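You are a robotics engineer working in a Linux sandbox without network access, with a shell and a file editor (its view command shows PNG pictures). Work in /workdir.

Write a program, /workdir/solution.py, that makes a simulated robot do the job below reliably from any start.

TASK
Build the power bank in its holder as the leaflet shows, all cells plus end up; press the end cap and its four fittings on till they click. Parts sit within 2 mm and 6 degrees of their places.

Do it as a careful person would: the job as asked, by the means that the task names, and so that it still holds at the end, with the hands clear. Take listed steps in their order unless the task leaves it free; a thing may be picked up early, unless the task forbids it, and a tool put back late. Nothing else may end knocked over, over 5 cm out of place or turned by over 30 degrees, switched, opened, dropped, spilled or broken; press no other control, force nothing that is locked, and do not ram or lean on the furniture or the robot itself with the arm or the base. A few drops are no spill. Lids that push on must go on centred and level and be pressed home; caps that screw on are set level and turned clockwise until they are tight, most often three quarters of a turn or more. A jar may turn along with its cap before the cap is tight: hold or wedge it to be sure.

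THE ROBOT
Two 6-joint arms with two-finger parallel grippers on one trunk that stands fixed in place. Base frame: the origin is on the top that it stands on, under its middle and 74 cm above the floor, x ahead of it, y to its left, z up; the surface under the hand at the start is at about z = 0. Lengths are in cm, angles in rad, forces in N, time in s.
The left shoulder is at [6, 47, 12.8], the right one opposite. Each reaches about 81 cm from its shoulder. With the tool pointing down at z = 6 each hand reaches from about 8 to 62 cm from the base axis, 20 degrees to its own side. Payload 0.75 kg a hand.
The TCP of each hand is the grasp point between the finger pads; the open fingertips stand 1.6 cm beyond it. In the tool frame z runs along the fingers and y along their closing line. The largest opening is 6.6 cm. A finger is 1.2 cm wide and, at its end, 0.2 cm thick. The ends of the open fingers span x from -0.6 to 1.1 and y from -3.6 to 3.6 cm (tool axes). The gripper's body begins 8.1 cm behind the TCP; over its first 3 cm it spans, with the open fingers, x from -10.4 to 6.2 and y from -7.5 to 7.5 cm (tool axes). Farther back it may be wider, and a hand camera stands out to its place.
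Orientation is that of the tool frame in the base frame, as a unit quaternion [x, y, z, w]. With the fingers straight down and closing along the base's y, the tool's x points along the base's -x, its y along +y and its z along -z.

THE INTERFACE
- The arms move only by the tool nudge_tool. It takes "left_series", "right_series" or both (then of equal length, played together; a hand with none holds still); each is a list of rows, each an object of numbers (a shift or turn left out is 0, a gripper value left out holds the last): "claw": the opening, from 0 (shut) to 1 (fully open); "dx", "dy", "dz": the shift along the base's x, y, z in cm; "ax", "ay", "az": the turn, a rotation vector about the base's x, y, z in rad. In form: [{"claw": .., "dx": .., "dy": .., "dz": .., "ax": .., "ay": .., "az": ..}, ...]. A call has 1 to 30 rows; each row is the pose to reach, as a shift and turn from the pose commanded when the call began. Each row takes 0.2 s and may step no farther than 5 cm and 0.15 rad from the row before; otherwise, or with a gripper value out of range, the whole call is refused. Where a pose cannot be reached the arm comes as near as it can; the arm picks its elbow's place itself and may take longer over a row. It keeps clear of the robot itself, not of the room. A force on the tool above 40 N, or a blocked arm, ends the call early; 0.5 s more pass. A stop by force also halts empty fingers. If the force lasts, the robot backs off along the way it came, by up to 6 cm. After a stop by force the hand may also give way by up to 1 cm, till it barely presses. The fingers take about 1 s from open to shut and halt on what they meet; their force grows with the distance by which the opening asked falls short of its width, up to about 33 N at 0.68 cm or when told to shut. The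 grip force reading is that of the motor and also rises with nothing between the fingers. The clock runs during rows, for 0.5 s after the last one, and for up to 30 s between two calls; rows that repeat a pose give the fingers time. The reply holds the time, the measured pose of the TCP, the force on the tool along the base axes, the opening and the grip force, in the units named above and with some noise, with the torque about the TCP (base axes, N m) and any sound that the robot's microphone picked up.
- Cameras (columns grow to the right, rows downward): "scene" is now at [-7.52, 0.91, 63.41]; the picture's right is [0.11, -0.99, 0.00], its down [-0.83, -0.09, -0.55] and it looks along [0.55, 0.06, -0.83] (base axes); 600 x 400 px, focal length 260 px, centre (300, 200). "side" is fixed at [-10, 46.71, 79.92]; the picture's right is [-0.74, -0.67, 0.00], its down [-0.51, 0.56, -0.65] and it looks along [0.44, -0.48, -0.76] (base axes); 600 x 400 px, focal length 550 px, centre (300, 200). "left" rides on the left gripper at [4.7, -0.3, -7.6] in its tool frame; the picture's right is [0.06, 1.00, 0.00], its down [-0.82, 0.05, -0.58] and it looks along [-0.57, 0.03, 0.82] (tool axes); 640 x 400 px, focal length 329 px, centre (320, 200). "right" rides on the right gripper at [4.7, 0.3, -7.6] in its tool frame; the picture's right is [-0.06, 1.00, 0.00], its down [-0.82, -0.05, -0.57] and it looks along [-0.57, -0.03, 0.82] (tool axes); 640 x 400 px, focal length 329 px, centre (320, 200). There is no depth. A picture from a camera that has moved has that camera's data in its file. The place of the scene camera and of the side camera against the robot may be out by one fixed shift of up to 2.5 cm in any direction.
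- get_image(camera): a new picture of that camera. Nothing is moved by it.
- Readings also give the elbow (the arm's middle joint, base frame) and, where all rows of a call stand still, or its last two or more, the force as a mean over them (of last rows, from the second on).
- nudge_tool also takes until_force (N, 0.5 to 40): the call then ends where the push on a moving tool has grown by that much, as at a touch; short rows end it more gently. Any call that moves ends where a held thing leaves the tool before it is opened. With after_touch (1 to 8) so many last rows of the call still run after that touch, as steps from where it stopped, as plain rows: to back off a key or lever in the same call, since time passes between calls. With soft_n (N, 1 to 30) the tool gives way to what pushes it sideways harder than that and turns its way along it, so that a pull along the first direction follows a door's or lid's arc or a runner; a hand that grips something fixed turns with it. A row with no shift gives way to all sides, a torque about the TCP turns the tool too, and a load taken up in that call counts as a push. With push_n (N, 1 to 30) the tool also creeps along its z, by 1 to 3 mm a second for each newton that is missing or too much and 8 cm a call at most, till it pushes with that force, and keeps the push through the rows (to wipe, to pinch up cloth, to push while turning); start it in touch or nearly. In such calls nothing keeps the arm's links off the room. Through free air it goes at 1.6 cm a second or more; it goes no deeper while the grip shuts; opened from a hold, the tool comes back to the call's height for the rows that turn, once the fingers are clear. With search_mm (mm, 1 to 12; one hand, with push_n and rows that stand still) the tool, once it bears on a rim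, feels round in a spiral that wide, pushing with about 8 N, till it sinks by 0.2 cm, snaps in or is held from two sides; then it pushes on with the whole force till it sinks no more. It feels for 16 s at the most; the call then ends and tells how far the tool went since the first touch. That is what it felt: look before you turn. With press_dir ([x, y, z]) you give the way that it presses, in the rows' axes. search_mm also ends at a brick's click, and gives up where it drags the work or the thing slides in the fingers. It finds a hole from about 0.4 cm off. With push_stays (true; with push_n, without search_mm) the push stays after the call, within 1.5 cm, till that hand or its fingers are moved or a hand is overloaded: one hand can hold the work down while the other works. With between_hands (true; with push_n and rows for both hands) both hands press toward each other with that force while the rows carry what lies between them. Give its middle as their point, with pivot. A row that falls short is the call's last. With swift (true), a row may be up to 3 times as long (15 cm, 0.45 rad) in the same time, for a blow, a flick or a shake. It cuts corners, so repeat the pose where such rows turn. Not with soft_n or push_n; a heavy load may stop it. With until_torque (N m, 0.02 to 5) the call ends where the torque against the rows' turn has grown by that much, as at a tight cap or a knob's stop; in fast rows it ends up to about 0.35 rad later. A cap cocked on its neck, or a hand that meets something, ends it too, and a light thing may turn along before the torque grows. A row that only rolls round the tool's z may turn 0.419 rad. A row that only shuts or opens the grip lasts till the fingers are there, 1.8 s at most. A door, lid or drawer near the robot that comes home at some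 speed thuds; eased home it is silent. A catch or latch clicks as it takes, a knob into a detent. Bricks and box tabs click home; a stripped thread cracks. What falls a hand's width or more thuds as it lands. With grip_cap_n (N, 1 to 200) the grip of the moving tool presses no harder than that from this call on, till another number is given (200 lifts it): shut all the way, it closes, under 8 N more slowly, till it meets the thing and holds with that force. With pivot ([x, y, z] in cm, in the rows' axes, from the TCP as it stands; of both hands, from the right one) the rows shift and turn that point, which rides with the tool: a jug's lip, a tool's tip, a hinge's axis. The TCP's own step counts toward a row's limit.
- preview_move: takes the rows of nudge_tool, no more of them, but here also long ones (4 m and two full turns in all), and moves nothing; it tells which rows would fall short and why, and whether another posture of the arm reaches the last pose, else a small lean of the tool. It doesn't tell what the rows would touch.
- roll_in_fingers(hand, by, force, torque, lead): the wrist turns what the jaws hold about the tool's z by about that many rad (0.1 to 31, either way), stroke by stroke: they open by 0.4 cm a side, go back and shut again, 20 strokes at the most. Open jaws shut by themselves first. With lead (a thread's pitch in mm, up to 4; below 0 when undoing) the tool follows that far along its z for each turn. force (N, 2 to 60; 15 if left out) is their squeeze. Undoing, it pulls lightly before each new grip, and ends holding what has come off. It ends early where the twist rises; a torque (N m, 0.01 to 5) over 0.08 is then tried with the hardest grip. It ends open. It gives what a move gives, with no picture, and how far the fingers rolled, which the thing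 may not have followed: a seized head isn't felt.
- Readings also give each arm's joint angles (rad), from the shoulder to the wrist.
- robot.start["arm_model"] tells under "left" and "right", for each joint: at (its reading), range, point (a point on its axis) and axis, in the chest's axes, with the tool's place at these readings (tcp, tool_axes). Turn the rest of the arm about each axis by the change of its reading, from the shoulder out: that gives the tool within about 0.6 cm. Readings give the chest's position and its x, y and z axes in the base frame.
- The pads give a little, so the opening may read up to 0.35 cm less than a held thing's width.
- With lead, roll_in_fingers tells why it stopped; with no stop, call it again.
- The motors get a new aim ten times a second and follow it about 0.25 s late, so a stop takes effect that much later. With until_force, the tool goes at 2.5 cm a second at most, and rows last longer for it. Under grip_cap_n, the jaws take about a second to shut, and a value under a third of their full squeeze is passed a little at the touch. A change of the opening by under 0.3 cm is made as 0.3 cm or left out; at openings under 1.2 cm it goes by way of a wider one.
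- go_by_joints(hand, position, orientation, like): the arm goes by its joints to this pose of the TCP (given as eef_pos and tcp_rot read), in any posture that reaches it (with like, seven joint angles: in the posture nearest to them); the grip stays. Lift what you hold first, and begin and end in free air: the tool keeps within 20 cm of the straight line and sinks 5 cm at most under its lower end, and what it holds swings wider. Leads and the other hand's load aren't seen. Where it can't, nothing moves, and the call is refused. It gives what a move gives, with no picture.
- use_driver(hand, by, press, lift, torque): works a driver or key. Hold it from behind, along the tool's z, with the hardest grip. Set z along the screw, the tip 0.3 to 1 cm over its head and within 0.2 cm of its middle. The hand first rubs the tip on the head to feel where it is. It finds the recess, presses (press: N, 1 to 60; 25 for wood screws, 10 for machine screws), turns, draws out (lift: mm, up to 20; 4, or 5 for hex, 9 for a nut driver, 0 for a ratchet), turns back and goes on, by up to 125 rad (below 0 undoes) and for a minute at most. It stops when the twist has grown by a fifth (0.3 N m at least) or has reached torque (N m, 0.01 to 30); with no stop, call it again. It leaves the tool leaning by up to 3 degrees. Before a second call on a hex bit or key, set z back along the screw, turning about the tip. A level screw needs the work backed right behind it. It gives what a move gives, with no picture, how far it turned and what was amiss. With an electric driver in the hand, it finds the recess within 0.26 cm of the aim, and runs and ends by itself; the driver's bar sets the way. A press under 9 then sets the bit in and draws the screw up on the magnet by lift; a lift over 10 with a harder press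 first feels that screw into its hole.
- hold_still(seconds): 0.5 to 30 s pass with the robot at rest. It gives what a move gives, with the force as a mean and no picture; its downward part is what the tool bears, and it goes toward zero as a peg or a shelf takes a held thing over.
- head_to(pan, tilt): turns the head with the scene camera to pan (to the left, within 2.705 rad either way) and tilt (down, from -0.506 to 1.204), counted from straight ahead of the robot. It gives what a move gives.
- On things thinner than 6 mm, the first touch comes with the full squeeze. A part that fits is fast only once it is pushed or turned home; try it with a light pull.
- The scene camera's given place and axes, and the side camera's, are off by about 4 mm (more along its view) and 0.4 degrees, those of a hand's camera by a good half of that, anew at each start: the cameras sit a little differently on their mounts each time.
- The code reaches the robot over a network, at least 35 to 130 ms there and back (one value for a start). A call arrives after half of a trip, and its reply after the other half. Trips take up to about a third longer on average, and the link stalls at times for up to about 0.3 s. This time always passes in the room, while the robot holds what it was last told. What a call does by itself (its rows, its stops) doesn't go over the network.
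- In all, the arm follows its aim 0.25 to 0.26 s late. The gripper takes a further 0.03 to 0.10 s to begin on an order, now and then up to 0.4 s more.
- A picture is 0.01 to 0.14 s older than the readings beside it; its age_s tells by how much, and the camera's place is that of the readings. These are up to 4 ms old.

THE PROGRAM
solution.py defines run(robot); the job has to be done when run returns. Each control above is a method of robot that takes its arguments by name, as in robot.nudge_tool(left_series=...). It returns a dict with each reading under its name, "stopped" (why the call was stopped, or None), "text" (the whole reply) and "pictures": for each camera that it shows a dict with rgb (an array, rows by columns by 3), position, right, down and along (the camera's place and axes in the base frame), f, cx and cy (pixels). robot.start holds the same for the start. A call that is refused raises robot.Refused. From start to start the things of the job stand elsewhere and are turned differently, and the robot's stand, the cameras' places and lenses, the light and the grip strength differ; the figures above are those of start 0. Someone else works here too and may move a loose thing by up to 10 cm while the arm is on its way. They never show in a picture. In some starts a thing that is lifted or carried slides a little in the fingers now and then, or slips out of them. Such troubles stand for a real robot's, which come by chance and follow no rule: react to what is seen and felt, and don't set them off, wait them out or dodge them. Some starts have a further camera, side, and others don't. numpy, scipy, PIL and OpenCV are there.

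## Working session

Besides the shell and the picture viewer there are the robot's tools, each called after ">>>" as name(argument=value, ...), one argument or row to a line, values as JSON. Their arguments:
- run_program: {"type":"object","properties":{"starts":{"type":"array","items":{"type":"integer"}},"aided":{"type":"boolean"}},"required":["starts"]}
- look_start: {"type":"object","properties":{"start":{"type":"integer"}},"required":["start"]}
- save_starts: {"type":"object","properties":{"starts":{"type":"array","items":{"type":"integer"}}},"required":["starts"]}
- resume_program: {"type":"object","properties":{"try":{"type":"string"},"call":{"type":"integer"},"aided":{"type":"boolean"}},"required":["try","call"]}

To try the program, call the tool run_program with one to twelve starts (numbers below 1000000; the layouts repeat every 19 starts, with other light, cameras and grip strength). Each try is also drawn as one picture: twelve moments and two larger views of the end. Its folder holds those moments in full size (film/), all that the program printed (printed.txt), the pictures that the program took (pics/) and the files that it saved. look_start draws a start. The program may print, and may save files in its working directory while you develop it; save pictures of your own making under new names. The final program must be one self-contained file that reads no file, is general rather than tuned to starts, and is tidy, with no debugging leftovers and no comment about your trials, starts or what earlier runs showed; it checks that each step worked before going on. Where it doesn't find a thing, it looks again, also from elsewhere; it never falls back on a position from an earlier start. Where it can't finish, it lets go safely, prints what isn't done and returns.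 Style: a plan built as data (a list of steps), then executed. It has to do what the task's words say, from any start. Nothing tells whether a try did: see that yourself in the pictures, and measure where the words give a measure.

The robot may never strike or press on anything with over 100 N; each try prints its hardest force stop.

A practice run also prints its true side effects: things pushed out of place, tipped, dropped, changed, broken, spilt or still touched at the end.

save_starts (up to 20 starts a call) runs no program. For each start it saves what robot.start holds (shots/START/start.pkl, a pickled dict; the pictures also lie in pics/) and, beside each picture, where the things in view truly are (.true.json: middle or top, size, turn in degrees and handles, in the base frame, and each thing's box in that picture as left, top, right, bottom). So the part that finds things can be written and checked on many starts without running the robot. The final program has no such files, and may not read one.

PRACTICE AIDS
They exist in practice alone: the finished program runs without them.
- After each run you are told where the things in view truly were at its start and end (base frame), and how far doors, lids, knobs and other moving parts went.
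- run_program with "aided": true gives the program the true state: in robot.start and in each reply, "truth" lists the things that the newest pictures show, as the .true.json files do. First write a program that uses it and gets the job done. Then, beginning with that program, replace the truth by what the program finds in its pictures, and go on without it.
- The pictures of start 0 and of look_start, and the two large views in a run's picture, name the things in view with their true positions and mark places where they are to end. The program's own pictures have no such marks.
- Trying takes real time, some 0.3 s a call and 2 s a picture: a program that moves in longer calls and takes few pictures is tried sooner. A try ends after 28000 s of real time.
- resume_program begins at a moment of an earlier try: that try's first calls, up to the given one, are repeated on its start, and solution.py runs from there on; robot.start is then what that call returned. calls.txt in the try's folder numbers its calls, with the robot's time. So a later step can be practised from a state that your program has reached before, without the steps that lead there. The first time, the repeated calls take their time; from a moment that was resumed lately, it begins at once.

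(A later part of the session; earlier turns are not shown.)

```bash
cd /workdir && wc -l src/*.py && cat src/80_skills.py
```

```text
  116 src/10_geom.py
  110 src/20_solid.py
  134 src/30_parts.py
  259 src/40_fit.py
   49 src/45_hand.py
  234 src/50_arm.py
  101 src/55_space.py
  172 src/60_bench.py
  310 src/70_find.py
  421 src/80_skills.py
   25 src/90_plan.py
   14 src/95_run.py
 1945 total
# ---------------------------------------------------------------- picking and placing

PAD = np.array([0.42, 0.0, 1.1])  # where the fingers bear on a thing, in the tool's frame
TIPS = Fingers.RIM[1:3]
LOOKS = (-3.5, 2.5, 9.0), (-2.5, -2.0, 6.5)  # where a thing lies in the tool's frame while it is looked at
# how far beside its measured place a part is aimed at each attempt
MISSES = 0.06 * np.array([(0, 0), (0, 0), (0, 0), (1, 0), (-1, 0), (0, 1), (0, -1),
                          (2, 0), (-2, 0), (1, 1.5), (-1, -1.5), (1, -1.5), (-1, 1.5)])


def grasp(tip, heading, lean):
    """The tool's pose in the frame of an upright part that it grips with the fingertips at that height."""
    rot = tool_pose((0, 0, 0), heading, lean)
    tips, pad = apply(rot, TIPS), apply(rot, PAD)
    return pose((-pad[0], -pad[1], tip - tips[:, 2].min())) @ rot


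def upright(T):
    """The tool's pose T with its fingers pointing nearly straight down."""
    heading = np.arctan2(-T[0, 1], T[1, 1])
    lean = np.arcsin(T[:2, 2] @ (np.cos(heading), np.sin(heading)))
    return tool_pose(T[:3, 3], heading, np.clip(lean, -6 * DEG, 26 * DEG))


@dataclass
class Move:
    """How a thing is carried: `hold` is the tool's pose in the thing's frame, `turn` the thing's pose in that of
    its goal, `span` its width between the fingers and `gap` how much wider they open."""
    arm: Arm
    thing: Thing
    hold: np.ndarray
    turn: np.ndarray
    span: float
    gap: float = 1.4

    def tool_for(self, goal):
        return goal @ self.turn @ inv(self.arm.grip)


class Builder(Finder):
    """Carries out the steps.  The more `tries` of a step have failed, the more its choices are left to chance;
    an arm that has `balked` in it is chosen less."""

    def __init__(self, robot, wanted):
        super().__init__(robot, wanted)
        self.move, self.tries, self.balked, self.chance = None, 0, [], np.random.default_rng(0)

    def support(self, step):
        return [thing for kind in step.on for thing in self.all(kind) if thing.built]

    def goal(self, step):
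        return self.support(step)[0].T @ shift(*step.at)

    def rate(self, move):
        """How good a way to pick the thing up this is; sets the gap of the fingers."""
        arm, T = move.arm, move.thing.T @ move.hold
        q = arm.chain.posture(T)
        if q is None or arm.chain.posture(raised(T, 3.5)) is None:
            return -np.inf
        scores = {}
        for gap in (1.4, 0.7):
            space = room(arm, q, move.span + gap, self.others(move.thing, *self.all(MAT)))
            scores[gap] = min(space, 0.8) * 3 + gap if space > -0.12 else -np.inf
        move.gap = max(scores, key=scores.get)
        comfort = 3 * min(q[2], 0.9) - 0.5 * abs(q[5] + 0.3) - 2 * max(q[4] - 1.9, 0)
        chance = self.chance.normal() * 0.3 * max(self.tries - 1, 0)
        return scores[move.gap] + comfort - move.span - 1.5 * self.balked.count(arm) + chance

    def placing_moves(self, thing, goal):
        """The ways to bring an upright thing to the goal, each with a bonus for how well it suits the goal."""
        kind = thing.kind
        tip = max(kind.tip, 0.06) if thing.pos[2] < 0.65 else kind.tip
        for arm, (rank, lean) in product(self.arms, enumerate(kind.leans)):
            away = 0.0 if goal[:3, 0] @ (goal[:3, 3] - arm.chain.shoulder) > 0 else np.pi
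            at_goal = goal @ grasp(tip, away, lean * DEG)
            q = arm.chain.posture(raised(at_goal, 4.5))
            if q is not None and arm.chain.posture(at_goal) is not None:
                for angle in np.arange(kind.turns or 12) * 2 * np.pi / (kind.turns or 12):
                    move = Move(arm, thing, grasp(tip, away + angle, lean * DEG), spin(EZ, -angle), kind.size[1])
                    yield move, 4 * min(q[2], 0.9) - 0.4 * rank

    def shifting_moves(self, thing, righting):
        """The ways to put a thing elsewhere, each with a bonus for a steep hand.  `righting` turns it upright, or on
        its side if it is upside down; otherwise it is put down as it lies."""
        kind, up = thing.kind, thing.T[2, :3]
        if kind.turns or abs(up[2]) > 0.95:
            axes = [spin(EZ, angle)[:3, 0] for angle in np.arange(0, 360, 90 if kind.turns else 45) * DEG]
        else:
            axes = [unit(np.cross(EZ, up)) * sign for sign in (1, -1)]
        askew = [thing.T[:2, :3].T @ way for way in disc(1, n=12)] * (max(kind.size) < 2.1 and not righting)
        height = min(kind.tip + 0.4, kind.size[2] - 0.2)
        if kind is CELL and up[2] < -0.7:
            height = kind.size[2] - height
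        elif kind is CELL and up[2] < 0.7 and not righting:
            height = kind.size[2] / 2
        for k, axis in enumerate(map(unit, axes + askew)):
            span = np.ptp(kind.corners @ axis)
            if abs(axis @ up) > 0.25 or span > 5:
                continue
            if not righting:
                rests = [pose(rot=thing.T[:3, :3])]
            else:
                rests = [np.eye(4)] if up[2] > -0.35 else [spin(axis, sign * np.pi / 2) for sign in (1, -1)]
            across, point = thing.T[:3, :3] @ axis, apply(thing.T, (0, 0, height))
            heading = np.arctan2(-across[0], across[1])
            for rest, lean in product(map(kind.resting, rests), range(-60, 61, 15)):
                hold = inv(thing.T) @ facing(tool_pose((0, 0, 0), heading, lean * DEG), point, PAD)
                steepness = [-(T @ hold)[2, 2] for T in (thing.T, rest)]
                if min(steepness) > 0.45:
                    tips = [apply(T @ hold, TIPS)[:, 2].min() - apply(T, kind.corners)[:, 2].min()
                            for T in (thing.T, rest)]
                    hold = hold @ shift(z=min(0, *[(tip - 0.08) / steep for tip, steep in zip(tips, steepness)]))
                    for arm in self.arms:
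                        yield Move(arm, thing, hold, rest, span), 6 * min(steepness) - 3 * (k >= len(axes))

    def ranked(self, moves):
        """Those of the moves that can be made, the best first."""
        rated = [(self.rate(move) + bonus, move) for move, bonus in moves]
        return [move for score, move in sorted(rated, key=lambda pair: -pair[0]) if score > -np.inf]

    def leads_on(self, thing, T, goal):
        """Whether the thing could be taken on toward the goal from pose T, and from a little to either side."""
        before, able, stands = thing.T, True, tilt_of(T) < 0.3
        for side in (-1.5, 1.5):
            thing.T = shift(y=side) @ T
            moves = self.placing_moves(thing, goal) if stands else self.shifting_moves(thing, True)
            able = able and any(self.rate(move) > -np.inf and (stands or list(islice(self.spots(move, goal), 1)))
                                for move, _ in moves)
        thing.T = before
        return able

    def spots(self, move, goal):
        """Free places on the bare table where the hand can set the thing down, the handiest for the goal first."""
        arm, thing, hold = move.arm, move.thing, move.turn @ move.hold
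        points = lattice(np.arange(2, 50, 3.0), np.arange(-39, 46, 3.0), [0], 0)[:, :3]
        points = points[in_work_area(points)]
        radius = np.hypot(*apply(move.turn, thing.kind.corners)[:, :2].T).max()
        for other in self.others(thing):
            points = points[other.distance(points) > radius + {MAT: 1.5, HOLDER: 10}.get(other.kind, 5)]
        reach = {a: np.hypot(*(points - a.chain.shoulder)[:, :2].T) for a in self.arms}
        onward = [reach[way.arm] for way, _ in self.placing_moves(thing, goal)] or [reach[arm]]
        cost = np.linalg.norm(points - thing.pos, axis=1) + 2 * np.abs(reach[arm] - 36)
        cost += 6 * np.maximum(np.min(onward, axis=0) - 52, 0)
        for point, angle in product(points[np.argsort(cost)][:25], (0, -45, 45, -90, 90, -135, 135, 180)):
            spot = flat(*point, arm.bearing(point) - np.arctan2(-hold[0, 1], hold[1, 1]) + angle * DEG)
            q = arm.chain.posture(spot @ hold)
            if (q is not None and arm.chain.usable(q, 0.2) and arm.chain.posture(raised(spot @ hold, 5)) is not None
                    and room(arm, q, arm.full, self.others(thing), table=False) > 1.5
                    and room(arm, q, move.span, []) > -0.12):
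                yield spot

    def rearrange(self, thing, goal):
        """Sets the thing down on a free spot from where it can be taken on.  Tells whether there was a way to."""
        if thing.kind is CELL and abs(thing.T[2, 2]) < 0.7:
            self.look_at_end(thing)
        for righting, choosy in ((True, True), (True, False), (False, True))[::1 + (tilt_of(thing.T) < 0.3)]:
            for move in self.ranked(self.shifting_moves(thing, righting))[:10]:
                for spot in self.spots(move, goal):
                    if not choosy or self.leads_on(thing, spot @ move.turn, goal):
                        self.pick(move)
                        self.set_down(move, spot)
                        return True
        return False

    def set_down(self, move, goal):
        """Lowers the held thing onto the table at `goal` and lets go."""
        arm = move.arm
        self.travel(arm, raised(move.tool_for(goal), 2.5))
        heights = (1.7, 1.1, 0.6) if self.check_grip(arm, arm.view()) else (2.2,)
        T, foot = move.tool_for(goal), apply(arm.grip @ inv(move.turn), (0, 0, 0))
        self.lower(arm, T, foot, heights, 1.0, 0.3, 0)
        arm.send([(0, 0, self.sink(arm, T, foot, 0, patience=1)[1], 0, 0, 0)])
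        move.thing.T = flat(*apply(arm.T, foot)[:2], 0, yaw_of(goal)) @ move.turn
        self.release(move, 1.6)

    @staticmethod
    def lower(arm, T, point, heights, across, along, radius):
        """Comes down in steps to the last height over T, and starts anew until all that lies within `radius` of
        the point is off by less than `across` sideways and `along` in height."""
        for attempt in range(5):
            if attempt:
                arm.follow(arm.line(raised(T, heights[0] + 0.9), 0.6))
                arm.follow(arm.line(raised(T, heights[0] + 0.4), 0.6))
            error = arm.error(T, point)
            if -error[2] < heights[0] - 1:
                raise NoWay('the %s hand does not rise' % arm.side)
            for k, height in enumerate(heights):
                askew = max(abs(error[5]) * radius / 0.02, np.linalg.norm(error[3:]) / (0.55 * DEG)) > 1
                turning = k == 0 or askew and k < len(heights) - 1
                error = arm.steer(raised(T, height), point, turning, 1 if k < 2 else 0.7)
            if max((np.hypot(*error[:2]) + radius * abs(error[5])) / across, abs(error[2]) / along) < 1 + 0.2 * attempt:
                return

    @staticmethod
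    def sink(arm, T, point, depth, patience=2):
        """Goes down toward T till the point gets no lower.  Returns how high over T it rests, and how far the
        aim has gone on beyond that."""
        error, stalls, owed = arm.error(T, point), 0, 0.0
        height = -error[2]
        while stalls < patience and height > -0.35:
            guided = not stalls and 0.9 < height < depth - 0.6
            stride = 0.5 if guided else 0.2
            askew = guided and height > 2 and np.linalg.norm(error[3:]) > 0.8 * DEG
            error = arm.steer(raised(T, height - stride), point, askew, 0.5)
            height -= stride + error[2]
            stalls, owed = (stalls + 1, owed - error[2]) if -error[2] > 0.7 * stride else (0, max(-error[2], 0))
        return height, owed

    def pick(self, move):
        """Measures the thing on the way down to it, grips it, lifts it and sees that it is held."""
        self.move, arm, thing, views = move, move.arm, move.thing, []
        gone = Trouble('the %s is not where it was' % thing.kind.name, thing)
        for seen_at in LOOKS:
            T = thing.T @ move.hold
            views.append(self.look_at(arm, upright(T), apply(T, PAD), seen_at))
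            if self.locate(views, [thing], (0.5, 0.5, 0.1), (1, 1, 6), slide=25 * (len(views) == 1)) < 0.5:
                raise gone
        if self.settle(views, thing, 0.2) < (0.75 if thing.kind.tumbles and not self.tries else 0.5):
            raise gone
        T = thing.T @ move.hold
        self.travel(arm, raised(T, 3.4), move.span + move.gap, rest=0)
        arm.follow(arm.line(raised(T, 2.3), 0.6), rest=1)
        views.append(arm.view())
        self.locate(views, [thing], (0.3, 0.3, 0.06), (0.5, 0.5, 3))
        if Edges(views[-1], thing, self.things).agreement() < 0.4:
            raise gone
        axis = thing.T[:3, 2]
        if thing.kind is CELL and self.read_poles(thing, views) and thing.T[:3, 2] @ axis < 0:
            raise Trouble('the cell is the other way round')
        self.lower(arm, thing.T @ move.hold, PAD, (1.7, 1.0, 0.45, 0), 0.16, 0.05 + 0.04 * thing.kind.size[2], 1.0)
        arm.relax()
        arm.jaws(0)
        if abs(arm.width - move.span + 0.15) > 0.4:
            self.release(move, move.gap)
            raise Trouble('the fingers missed the %s' % thing.kind.name, thing)
        grip = inv(arm.T) @ thing.T
        grip[1, 3] -= apply(grip, apply(move.hold, PAD) * (1, 0, 1))[1]
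        arm.held, arm.grip, arm.settled = thing, grip, grip
        arm.follow(arm.line(raised(arm.T, 4.0), 0.8), rest=2)
        self.watch_grip(arm)

    def watch_grip(self, arm):
        """A picture, in which the held thing has been measured."""
        view = arm.view()
        if not self.check_grip(arm, view):
            raise Trouble('the %s has slipped in the fingers' % arm.held.kind.name, arm.held)
        return view

    def check_grip(self, arm, view):
        """Measures how the thing sits in the fingers.  One picture tells little about its range, so it is taken to
        sit as before or to have slid mostly downward.  Tells whether the thing was found there."""
        thing, about, camera = arm.held, arm.T @ pose(PAD), view.T
        before, ray = arm.T @ arm.settled, unit(apply(about, (0, 0, 0)) - view.pos)
        unsure = spread(0, 0) + block_diag(np.outer(ray, ray) * (0.4 / thing.kind.size[0]) ** 2, np.zeros((3, 3)))

        def fit(T, cm, deg):
            thing.T, slide = T, Free([thing], T @ inv(before) @ about, spread(cm, (0.4, deg, 0.4)))
            slide.x = log6(inv(about) @ slide.about)
            edges = refine([(view, thing)], [slide, Free([view], pose(view.pos), unsure)], self.things, (6, 4, 3, 2))
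            agreement, view.T = edges[0].agreement(), camera
            return agreement, thing.T, slide.x[:3]

        agreement, T, slid = fit(before, (0.05, 0.02, 0.07), 2.5)
        if np.linalg.norm(slid) > 0.08:
            agreement, T, _ = fit(T, (0.08, 0.02, 0.3) if slid[2] > 0 else (0.12, 0.02, 0.07), 3)
        if agreement < 0.75:
            thing.T = before
            xs, zs, tilts = np.arange(-1.05, 1.1, 0.15), np.arange(-0.3, 1.7, 0.15), np.arange(-20, 21, 2) * DEG
            poses = motions(about, xs, 0, zs, 0, tilts, 0) @ before
            likely = best_few(Edges(view, thing, self.things), poses, 2.5, 5)
            fits = [fit(guess, (0.12, 0.02, 0.4), 5) for guess in likely]
            fits = [(agreement + 0.08, T, slid), *[found for found in fits if found[2][2] > -0.35]]
            agreement, T, _ = max(fits, key=lambda found: found[0])
        if agreement < 0.5 or arm.width < 0.3:
            thing.T = before
            return False
        thing.T, arm.grip = T, inv(arm.T) @ T
        if np.linalg.norm(apply(T, thing.outline()) - apply(before, thing.outline()), axis=1).max() > 0.2:
            arm.settled = arm.grip
        return True

    @staticmethod
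    def correct_range(arm, lower):
        """Takes the held thing to be that much lower than it was thought, on the same line of sight."""
        ray = arm.held.middle - apply(arm.T, arm.mount[:3, 3])
        arm.held.T = pose(ray * lower / -ray[2]) @ arm.held.T
        arm.grip = arm.settled = inv(arm.T) @ arm.held.T

    def aim(self, move, step):
        """Measures the held thing against its place from both sides and from right above.  Returns the tool's goal."""
        arm, support, views = move.arm, self.support(step), []
        top = max(t.pos[2] + t.kind.size[2] for t in self.things if t.built)
        clear = max(top - self.goal(step)[2, 3] + 1.2, step.depth + 2.0)
        aside = 3.2 + 0.025 * step.kind.size[0] * step.kind.size[2]

        def measure():
            self.track(views, self.watch_grip(arm), support, (0.1, 0.1, 0.04), (0.05, 0.05, 0.4))

        for back, side in ((4.0, aside), (2.0, -aside)):
            T = move.tool_for(self.goal(step))
            options = [raised(pose(unit(T[:3, 0] * (1, 1, 0)) * (back + more) + T[:3, 1] * side * part) @ T, clear)
                       for more, part in ((0, 1), (2, 1), (2, 0.6))]
            load = apply(arm.grip, arm.held.outline())
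            T = next((T for T in options if self.fits(arm, T, arm.width, load=load) > 0.8), None)
            if T is not None:
                self.travel(arm, T)
                measure()
        T = move.tool_for(self.goal(step) @ shift(x=step.beside))
        self.travel(arm, raised(T, clear), rest=0)
        arm.follow(arm.line(raised(T, step.depth + 2.0), 0.7), rest=1)
        measure()
        if not views:
            raise Trouble('the place for the %s cannot be seen' % step.kind.name)
        return move.tool_for(self.goal(step))

    def insert(self, move, step):
        """Brings the held thing down to its seat, again and again if it lands on the rim."""
        arm, kind = move.arm, step.kind
        radius = kind.size[0] / 2 if kind.turns else 0
        for miss in MISSES:
            T = pose(self.goal(step)[:3, :2] @ miss) @ self.aim(move, step)
            foot, arm.clicked = arm.grip[:3, 3], False
            self.lower(arm, raised(T, step.depth), foot, (1.4, 1.0, 0.7, 0.45, 0.2), 0.06, 0.25, radius)
            height, owed = self.sink(arm, T, foot, step.depth)
            if step.click and height < 0.78 * step.depth:
                arm.press()
            arm.send([(0, 0, owed, 0, 0, 0)])
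            propped = step.depth - apply(inv(arm.grip), TIPS)[:, 2].min() if step.click else 0
            seated = max(min(0.6 * step.depth, 2.5 * step.play), min(propped + 0.08, step.depth - 0.1))
            if arm.clicked or height < seated:
                return
            if kind.size[0] < 3 and abs(height - step.depth) < 0.5:
                self.correct_range(arm, 0.7 * (height - step.depth + 0.03))
            arm.follow(arm.line(raised(T, step.depth + 2.2), 0.6))
        raise Trouble('the %s does not go in' % kind.name)

    def push_home(self, move, step):
        """Presses with the fingertips on top of a part that sits in its place."""
        arm, size = move.arm, step.kind.size
        heading = np.arctan2(-move.hold[0, 1], move.hold[1, 1])
        T = move.thing.T @ grasp(size[2] - 0.1, heading, 0)
        if arm.chain.posture(raised(T, 2.5)) is None:
            T = move.thing.T @ grasp(size[2] - 0.1, heading, np.arccos(-move.hold[2, 2]))
        self.travel(arm, raised(T, 2.5), max(size[1] - 1.2, 0))
        self.lower(arm, T, PAD, (1.6, 1.1, 0.6), 0.12, 0.25, 0)
        owed = self.sink(arm, T, PAD, 0)[1]
        arm.press()
        arm.send([(0, 0, owed, 0, 0, 0)])
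        arm.follow(arm.line(raised(T, 3.0), 0.8))

    @staticmethod
    def release(move, gap):
        arm = move.arm
        arm.held = None
        arm.jaws(move.span + gap)
        arm.follow(arm.line(raised(arm.T, 3.0), 0.8))

    def inspect(self, move, step):
        """Looks whether the thing sits at its place."""
        arm, thing, T, views = move.arm, move.thing, self.goal(step) @ move.turn @ move.hold, []
        thing.T, support = self.goal(step) @ move.turn, self.support(step)
        for seen_at in LOOKS:
            view = self.look_at(arm, T, apply(T, PAD), seen_at)
            self.track(views, view, [thing, *support], 0.1, (0.05, 0.05, 0.4))
            agreement = self.locate(views or [view], [thing], 0.2, 3)
        self.locate(views or [view], support, 0.05, (0.05, 0.05, 0.3))
        goal = self.goal(step) @ move.turn
        off = np.linalg.norm(thing.middle - apply(goal, (0, 0, thing.kind.size[2] / 2)))
        right = agreement > 0.55 and off < step.play and np.linalg.norm(gap6(goal, thing.T)[3:]) < 3.5 * DEG
        if not (right or step.click and arm.clicked):
            raise Trouble('the %s does not sit right' % thing.kind.name, None if agreement > 0.55 else thing)
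        thing.T = goal

    def fetch(self, step):
        """Picks up a part for the step, after standing one up or bringing it nearer if need be."""
        loose, goal = [thing for thing in self.all(step.kind) if not thing.built], self.goal(step)
        for _ in range(5):
            for move in self.ranked(way for t in loose if tilt_of(t.T) < 0.3 for way in self.placing_moves(t, goal)):
                self.pick(move)
                return move
            if not any(self.rearrange(thing, goal) for thing in sorted(loose, key=lambda thing: -thing.T[2, 2])):
                break
        raise Trouble('there is no way to grip the %s' % step.kind.name)

    def empty_hands(self):
        """Puts down whatever is still in the fingers."""
        for arm in self.arms:
            if arm.held and arm.width > 0.3:
                arm.follow(arm.line(raised(arm.T, 3.0), 0.8))
                spots = list(islice(self.spots(self.move, self.one(BASE).T), max(4 * self.tries - 3, 1)))
                if not spots:
                    raise Trouble('there is no room to put the %s down' % arm.held.kind.name)
                self.set_down(self.move, spots[-1])
            arm.held = None

    def do(self, step):
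        """Carries out one step of the plan, and tries again when it goes wrong.  Tells whether a click that was
        due has been heard."""
        lost, self.balked = [], []
        for self.tries in range(8):
            try:
                self.empty_hands()
                places = [np.r_[thing.middle[:2], 1.0] for thing in lost]
                self.things, lost = self.others(*lost), []
                self.search(places)
                move = self.fetch(step)
                self.insert(move, step)
                self.release(move, 0.8)
                self.inspect(move, step)
                for _ in range(3):
                    if step.click and not move.arm.clicked:
                        self.push_home(move, step)
                        self.inspect(move, step)
                move.thing.T, move.thing.built = self.goal(step), True
                return move.arm.clicked or not step.click
            except Trouble as trouble:
                print('%s; trying again' % trouble)
                self.balked += [self.move.arm] if isinstance(trouble, NoWay) and self.move else []
                dropped = [arm.held for arm in self.arms if arm.width <= 0.3]
                lost = [thing for thing in self.things if thing in (*lost, trouble.lost, *dropped)]
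        raise Trouble('too many tries have failed')
```

```bash
cd /workdir && cat src/90_plan.py src/95_run.py && cat dev/hooks.py dev/x_r.py dev/build.sh dev/ed.py
```

```text
# ---------------------------------------------------------------- the plan

@dataclass
class Step:
    """A part goes to `at` in the frame of the first of the parts `on`, guided over the last `depth` of its way down.
    It comes down `beside` that place while a neighbour is in the way, and may end off by `play`."""
    kind: Kind
    on: tuple
    at: tuple
    depth: float
    click: bool = False
    beside: float = 0.0
    play: float = 0.18


PLAN = [*[Step(CELL, (BASE,), (x, 0, 0.4), 2.0, beside=-0.4, play=0.35) for x in BORES[::-1]],
        Step(SPACER, (BASE, CELL), (0, 0, 6.25), 0.7, play=0.22),
        Step(STRIP, (SPACER,), (0, 0, 0.84), 0.55),
        Step(BOARD, (SPACER, STRIP), (0, 0, 1.1), 0.3),
        Step(GAUGE, (BOARD,), (WINDOW, 0, 0.16), 0.25, play=0.13),
        Step(SLEEVE, (SPACER, BOARD, GAUGE), (0, 0, -5.0), 6.4, play=0.25),
        Step(CAP, (SLEEVE,), (0, 0, 6.95), 0.4, True),
        Step(RED, (CAP,), (BUTTON, 0, 0.47), 0.55, True),
        Step(YELLOW, (CAP,), (LENS, 0, 0.47), 0.55, True),
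        *[Step(COVER, (CAP,), (x, 0, 0.47), 0.55, True) for x in PORTS]]
def run(robot):
    builder, done = Builder(robot, Counter(step.kind for step in PLAN)), 0
    try:
        builder.find_fixtures()
        for step in PLAN:
            if not builder.do(step):
                print('The %s sits in its place, but it has not been heard to click.' % step.kind.name)
            done += 1
        print('The power bank is built.')
    except (Trouble, robot.Refused) as trouble:
        print('Stopped: %s.  Not done: %s.' % (trouble, ', '.join(step.kind.name for step in PLAN[done:])))
    for finish in (builder.empty_hands, *[partial(builder.park, arm) for arm in builder.arms]):
        with suppress(Trouble, robot.Refused):
            finish()
import pickle, time, traceback
np.set_printoptions(precision=2,suppress=True,linewidth=200)
LOG=open('log.txt','w'); MOVES=open('moves.pkl','wb'); PICS=[]; T0=time.time(); NCALL=[0]
def log(*a):
    LOG.write(' '.join(str(x) for x in a)+'\n'); LOG.flush()
def v6(g): return '%s mm %s deg'%(np.round(g[:3]*10,1),np.round(g[3:]/DEG,1))
def draw(view,edges,name):
    z=2; im=(np.clip(view.rgb[:,:,::-1],0,1)**.7*255).astype(np.uint8); im=cv2.resize(im,None,fx=z,fy=z,interpolation=cv2.INTER_CUBIC)
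    for e in edges:
        if not len(e): continue
        e.measure(2.0); uv=e.project()[0]; err=e.misfit()[0]
        for p,r,s in zip(uv,err,e.sure):
            q=(p+.5)*z-.5
            cv2.circle(im,(int(q[0]*16),int(q[1]*16)),16,(0,255,0) if s>0 and abs(r)<.6 else (0,255,255) if s>0 and abs(r)<1.2 else (0,0,255),-1,cv2.LINE_AA,4)
    cv2.imwrite(name,cv2.rotate(im,cv2.ROTATE_180),[1,85])
_send=Arm.send
def send(self,rows,width=None,**how):
    q0=self.q; r=_send(self,rows,width); NCALL[0]+=1; o=self.reply
    pickle.dump((NCALL[0],self.side,np.array(rows),q0,self.q,torques(self),self.chain.bent(q0)[1],o['t'],bool(o['stopped']),how),MOVES); MOVES.flush()
    extra={k:v for k,v in o.items() if not k.startswith(('left','right','chest','head','text','pictures','truth')) and k!='t' and not k.startswith('stops') and v}
    if extra or how: log('   call',NCALL[0],how,extra,'F',o[self.side+'_force'])
    return r
Arm.send=send
_view=Arm.view
LASTPOSE={}; QUIET=[0]; BENCH=[None]; LAST=[None]
def flush(v=None):
    if v is not None: draw(v,v.drawn,'o%04d.jpg'%v.n)
def view(self):
    v=_view(self); NCALL[0]+=1; v.n=NCALL[0]; v.side=self.side; v.drawn=[]; b=BENCH[0]
    pickle.dump(dict(png=cv2.imencode('.png',np.round(v.rgb*255).astype(np.uint8))[1],T=v.T,f=v.f,mount=self.mount,width=self.width,tool=self.T,side=self.side,
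        held=b.things.index(self.held) if self.held else None,things=[(t.kind.name,t.kind.size,t.T,t.built) for t in b.things]),open('v%04d.pkl'%v.n,'wb'))
    return v
Arm.view=view
_init=Bench.__init__
def init(self,robot): _init(self,robot); BENCH[0]=self; START0[0]=robot.start
Bench.__init__=init
_refine=refine
def refine(pairs,*a,**k):
    e=_refine(pairs,*a,**k); v=pairs[-1][0]
    if hasattr(v,'n') and not QUIET[0]: v.drawn=[x for x in v.drawn if not any(x.body is y.body for y in e)]+[x for x in e if x.view is v]
    return e
def torques(a):
    J=a.chain.nominal(a.q)[1]; return J.T@np.r_[np.array(a.reply[a.side+'_force'])/100,a.reply[a.side+'_moment']]
_steer=Arm.steer
def steer(self,T,point,turning=False,gain=1.):
    r=_steer(self,T,point,turning,gain); log('   creep',NCALL[0],'T' if turning else ' ','z %.2f'%T[2,3],'err',v6(-r),'F',self.reply[self.side+'_force']); return r
Arm.steer=steer
_locate=Bench.locate
def locate(self,views,things,*a,**k):
    T=things[0].T; r=_locate(self,views,things,*a,**k)
    if QUIET[0]: return r
    flush(views[-1]); LASTPOSE[id(things[0])]=things[0].T
    log('  locate',views[-1].n,things[0].kind.name,'agree %.2f'%r,'moved',v6(gap6(T,things[0].T)),'at',things[0].pos,'tilt %.1f'%(tilt_of(things[0].T)/DEG)); return r
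Bench.locate=locate
_cg=Builder.check_grip
def check_grip(self,arm,view,*a,**k):
    g=arm.grip; r=None
    try: r=_cg(self,arm,view,*a,**k)
    finally:
        e=Edges(view,arm.held,self.things); view.drawn=[x for x in view.drawn if x.body is not arm.held]+[e]; flush(view)
        log('  grip',view.n,r,'agree %.2f'%e.agreement(),'moved',v6(gap6(np.eye(4),pose(-PAD)@arm.grip@inv(g)@pose(PAD))),'w',arm.width)
    return r
Builder.check_grip=check_grip
KINDS={k.name:k for k in (MAT,LEAFLET,RACK,HOLDER,BASE,CELL,SPACER,STRIP,BOARD,GAUGE,SLEEVE,CAP,RED,YELLOW,COVER)}
def save(b,name,**more):
    al=b.others(UNSEEN)
    pickle.dump(dict(things=[(t.kind.name,t.kind.size,t.T,t.built) for t in al[2:]],
        arms=[(a.chain.errors,a.mount,a.slack,a.full,al.index(a.held) if a.held else None,a.grip) for a in b.arms],
        model={k:START0[0][k] for k in ('arm_model',)},n=NCALL[0],head=b.head,**more),open(name,'wb'))
    log('SAVED',name,'call',NCALL[0])
START0=[None]
def restore(robot,cls=None):
    import base64
    s=pickle.loads(base64.b64decode(STATE)); st=robot.start
    for k,v in s['model'].items(): st[k]=v
    pics=st.setdefault('pictures',{})
    n=0
    for side in ('left','right'):
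        if side not in pics: pics[side]=robot.get_image(camera=side)['pictures'][side]; n+=1
    START0[0]=st
    b=Builder(robot,Counter(x.kind for x in PLAN)); NCALL[0]=s['n']+n; b.head=s['head']
    for name,size,T,built in s['things']:
        t=Thing(KINDS.get(name) or Kind(name,size,[]),T); t.built=built and name!='holder'; b.things.append(t)
    for a,(e,m,sl,f,h,g) in zip(b.arms,s['arms']):
        a.chain.errors,a.mount,a.slack,a.full,a.grip=e,m,sl,f,g; a.held=None if h is None else b.things[h]
    return b,s

def wrap_method(cls,name):
    def deco(f):
        old=getattr(cls,name); static=isinstance(cls.__dict__[name],staticmethod)
        new=lambda *a,**k: f(old,*a,**k)
        setattr(cls,name,staticmethod(new) if static else new)
    return deco
@wrap_method(Finder,'identify')
def _(old,self,views,kind,near=None):
    QUIET[0]+=1
    try: r=old(self,views,kind,near)
    finally: QUIET[0]-=1
    if r:
        t=self.things[-1]; es=[Edges(v,t,self.things) for v in views]
        log('  FOUND',kind.name,t.middle,'z %.2f tilt %.0f yaw %.0f'%(t.pos[2],tilt_of(t.T)/DEG,yaw_of(t.T)/DEG),['%.2f'%e.agreement() for e in es])
        for v,e in zip(views,es):
            if hasattr(v,'n'): v.drawn.append(e); flush(v)
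    return r
@wrap_method(Finder,'take_stock')
def _(old,self,views,point):
    log('EXAMINE',point,views[0].side,[v.n for v in views]); before=list(self.things); [flush(v) for v in views]; old(self,views,point)
    for t in before:
        if t not in self.things: log('  DROPPED',t.kind.name,t.middle)
@wrap_method(Finder,'overview')
def _(old,self):
    v=old(self); NCALL[0]+=1; pickle.dump(dict(png=cv2.imencode('.png',np.round(v.rgb*255).astype(np.uint8))[1],T=v.T,f=v.f,side='scene',held=None,tool=None,
        things=[(t.kind.name,t.kind.size,t.T,t.built) for t in self.things]),open('v%04d.pkl'%NCALL[0],'wb')); log('OVERVIEW',NCALL[0]); return v
@wrap_method(Finder,'find_fixtures')
def _(old,self):
    NCALL[0]+=1; old(self); log('CALIBRATED',self.one(HOLDER).pos,'head',v6(log6(self.head)),[a.chain.errors[:6]/DEG for a in self.arms],'time %.0f'%(time.time()-T0)); save(self,'cal.pkl')
@wrap_method(Finder,'read_poles')
def _(old,self,cell,views):
    log('  POLES',[v.n for v in views],'tilt %.0f'%(tilt_of(cell.T)/DEG),[[m and round(float(m),2) for m in (plus_mark(v,cell,e,self.things) for v in views)] for e in (1,0)]); return old(self,cell,views)
@wrap_method(Builder,'sink')
def _(old,arm,T,point,depth,**k):
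    e0=-arm.error(T,point); r=old(arm,T,point,depth,**k); log('  SINK',NCALL[0],'from',v6(e0),'rests %.2f owed %.2f'%r,'now',v6(-arm.error(T,point))); return r
@wrap_method(Arm,'press')
def _(old,self):
    T=self.T; n=NCALL[0]; old(self); log('  PRESS',NCALL[0]-n-1,'steps, clicked',self.clicked,v6(gap6(T,self.T)))
@wrap_method(Arm,'jaws')
def _(old,self,w):
    T=self.T; old(self,w); log('  jaws',v6(gap6(T,self.T)),'w',self.width)
@wrap_method(Builder,'pick')
def _(old,self,m):
    T=m.thing.T@m.hold; log(' PICK',NCALL[0],m.thing.kind.name,m.arm.side,m.thing.middle,'tilt %.0f'%(tilt_of(m.thing.T)/DEG),'gap',m.gap,'tool z',T[:3,2]); old(self,m); log('  tips in part',apply(inv(m.arm.grip),TIPS)[:,2])
@wrap_method(Builder,'set_down')
def _(old,self,m,goal):
    log(' SETDOWN',NCALL[0],m.thing.kind.name,goal[:3,3]); old(self,m,goal)
@wrap_method(Builder,'inspect')
def _(old,self,m,step):
    ok=False
    try: old(self,m,step); ok=True
    finally: log('RESULT',step.kind.name,ok,v6(log6(inv(self.goal(step)@m.turn)@LASTPOSE[id(m.thing)])) if id(m.thing) in LASTPOSE else '')
@wrap_method(Builder,'push_home')
def _(old,self,m,step):
    log(' PUSHHOME',NCALL[0]); old(self,m,step)
@wrap_method(Builder,'correct_range')
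def _(old,arm,lower):
    log('  RANGE %.2f'%lower); old(arm,lower)
@wrap_method(Bench,'track')
def _(old,self,views,view,*a):
    old(self,views,view,*a)
    if view not in views: log('  UNUSED',view.n)
@wrap_method(Builder,'do')
def _(old,self,step):
    i=[k for k,x in enumerate(PLAN) if x is step][0]; log('STEP',i,step.kind.name,NCALL[0],'time %.0f cpu %.0f'%(time.time()-T0,time.process_time()))
    try: r=old(self,step)
    except Exception as e:
        log(traceback.format_exc())
        raise e if isinstance(e,Trouble) else Trouble('CRASH %r'%e)
    save(self,'s%d.pkl'%i,step=i); return r
@wrap_method(Finder,'search')
def _(old,self,*a):
    n=NCALL[0]; old(self,*a)
    if NCALL[0]>n+2: log('SEARCHED time %.0f cpu %.0f'%(time.time()-T0,time.process_time())); save(self,'f%d.pkl'%NCALL[0],step=sum(t.built for t in self.things)-2)
_print=print
def print(*a):
    _print(*a); log('PRINT',NCALL[0],*a)
def run(robot):
    b,s=restore(robot)
    try:
        for step in PLAN[s.get('step',-1)+1:LAST]: b.do(step)
        print('done')
    except Exception as e:
        log(traceback.format_exc()); print('failed',e)
LAST=None
#!/bin/sh
# usage: build.sh [extra files appended after src/*.py; a .pkl is embedded as STATE]  -> solution.py
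cd /workdir
python3 - "$@" <<'P'
import glob,sys,base64
fs=sorted(glob.glob('src/*.py'))+sys.argv[1:]
def text(f): return 'STATE=%r'%base64.b64encode(open(f,'rb').read()) if f.endswith('.pkl') else open(f).read().strip('\n')
open('solution.py','w').write('\n\n\n'.join(map(text,fs))+'\n')
compile(open('solution.py').read(),'solution.py','exec')
P
def sub(f,a,b):
    s=open(f).read(); assert s.count(a)==1,(f,s.count(a),a); open(f,'w').write(s.replace(a,b))
def tail(f,a,b):
    s=open(f).read(); assert s.count(a)==1,(f,s.count(a),a); open(f,'w').write(s[:s.index(a)]+b)
def between(f,a,z,b):
    s=open(f).read(); assert s.count(a)==1,(f,s.count(a),a); i=s.index(a); j=s.index(z,i+len(a)); open(f,'w').write(s[:i]+b+s[j:])
```

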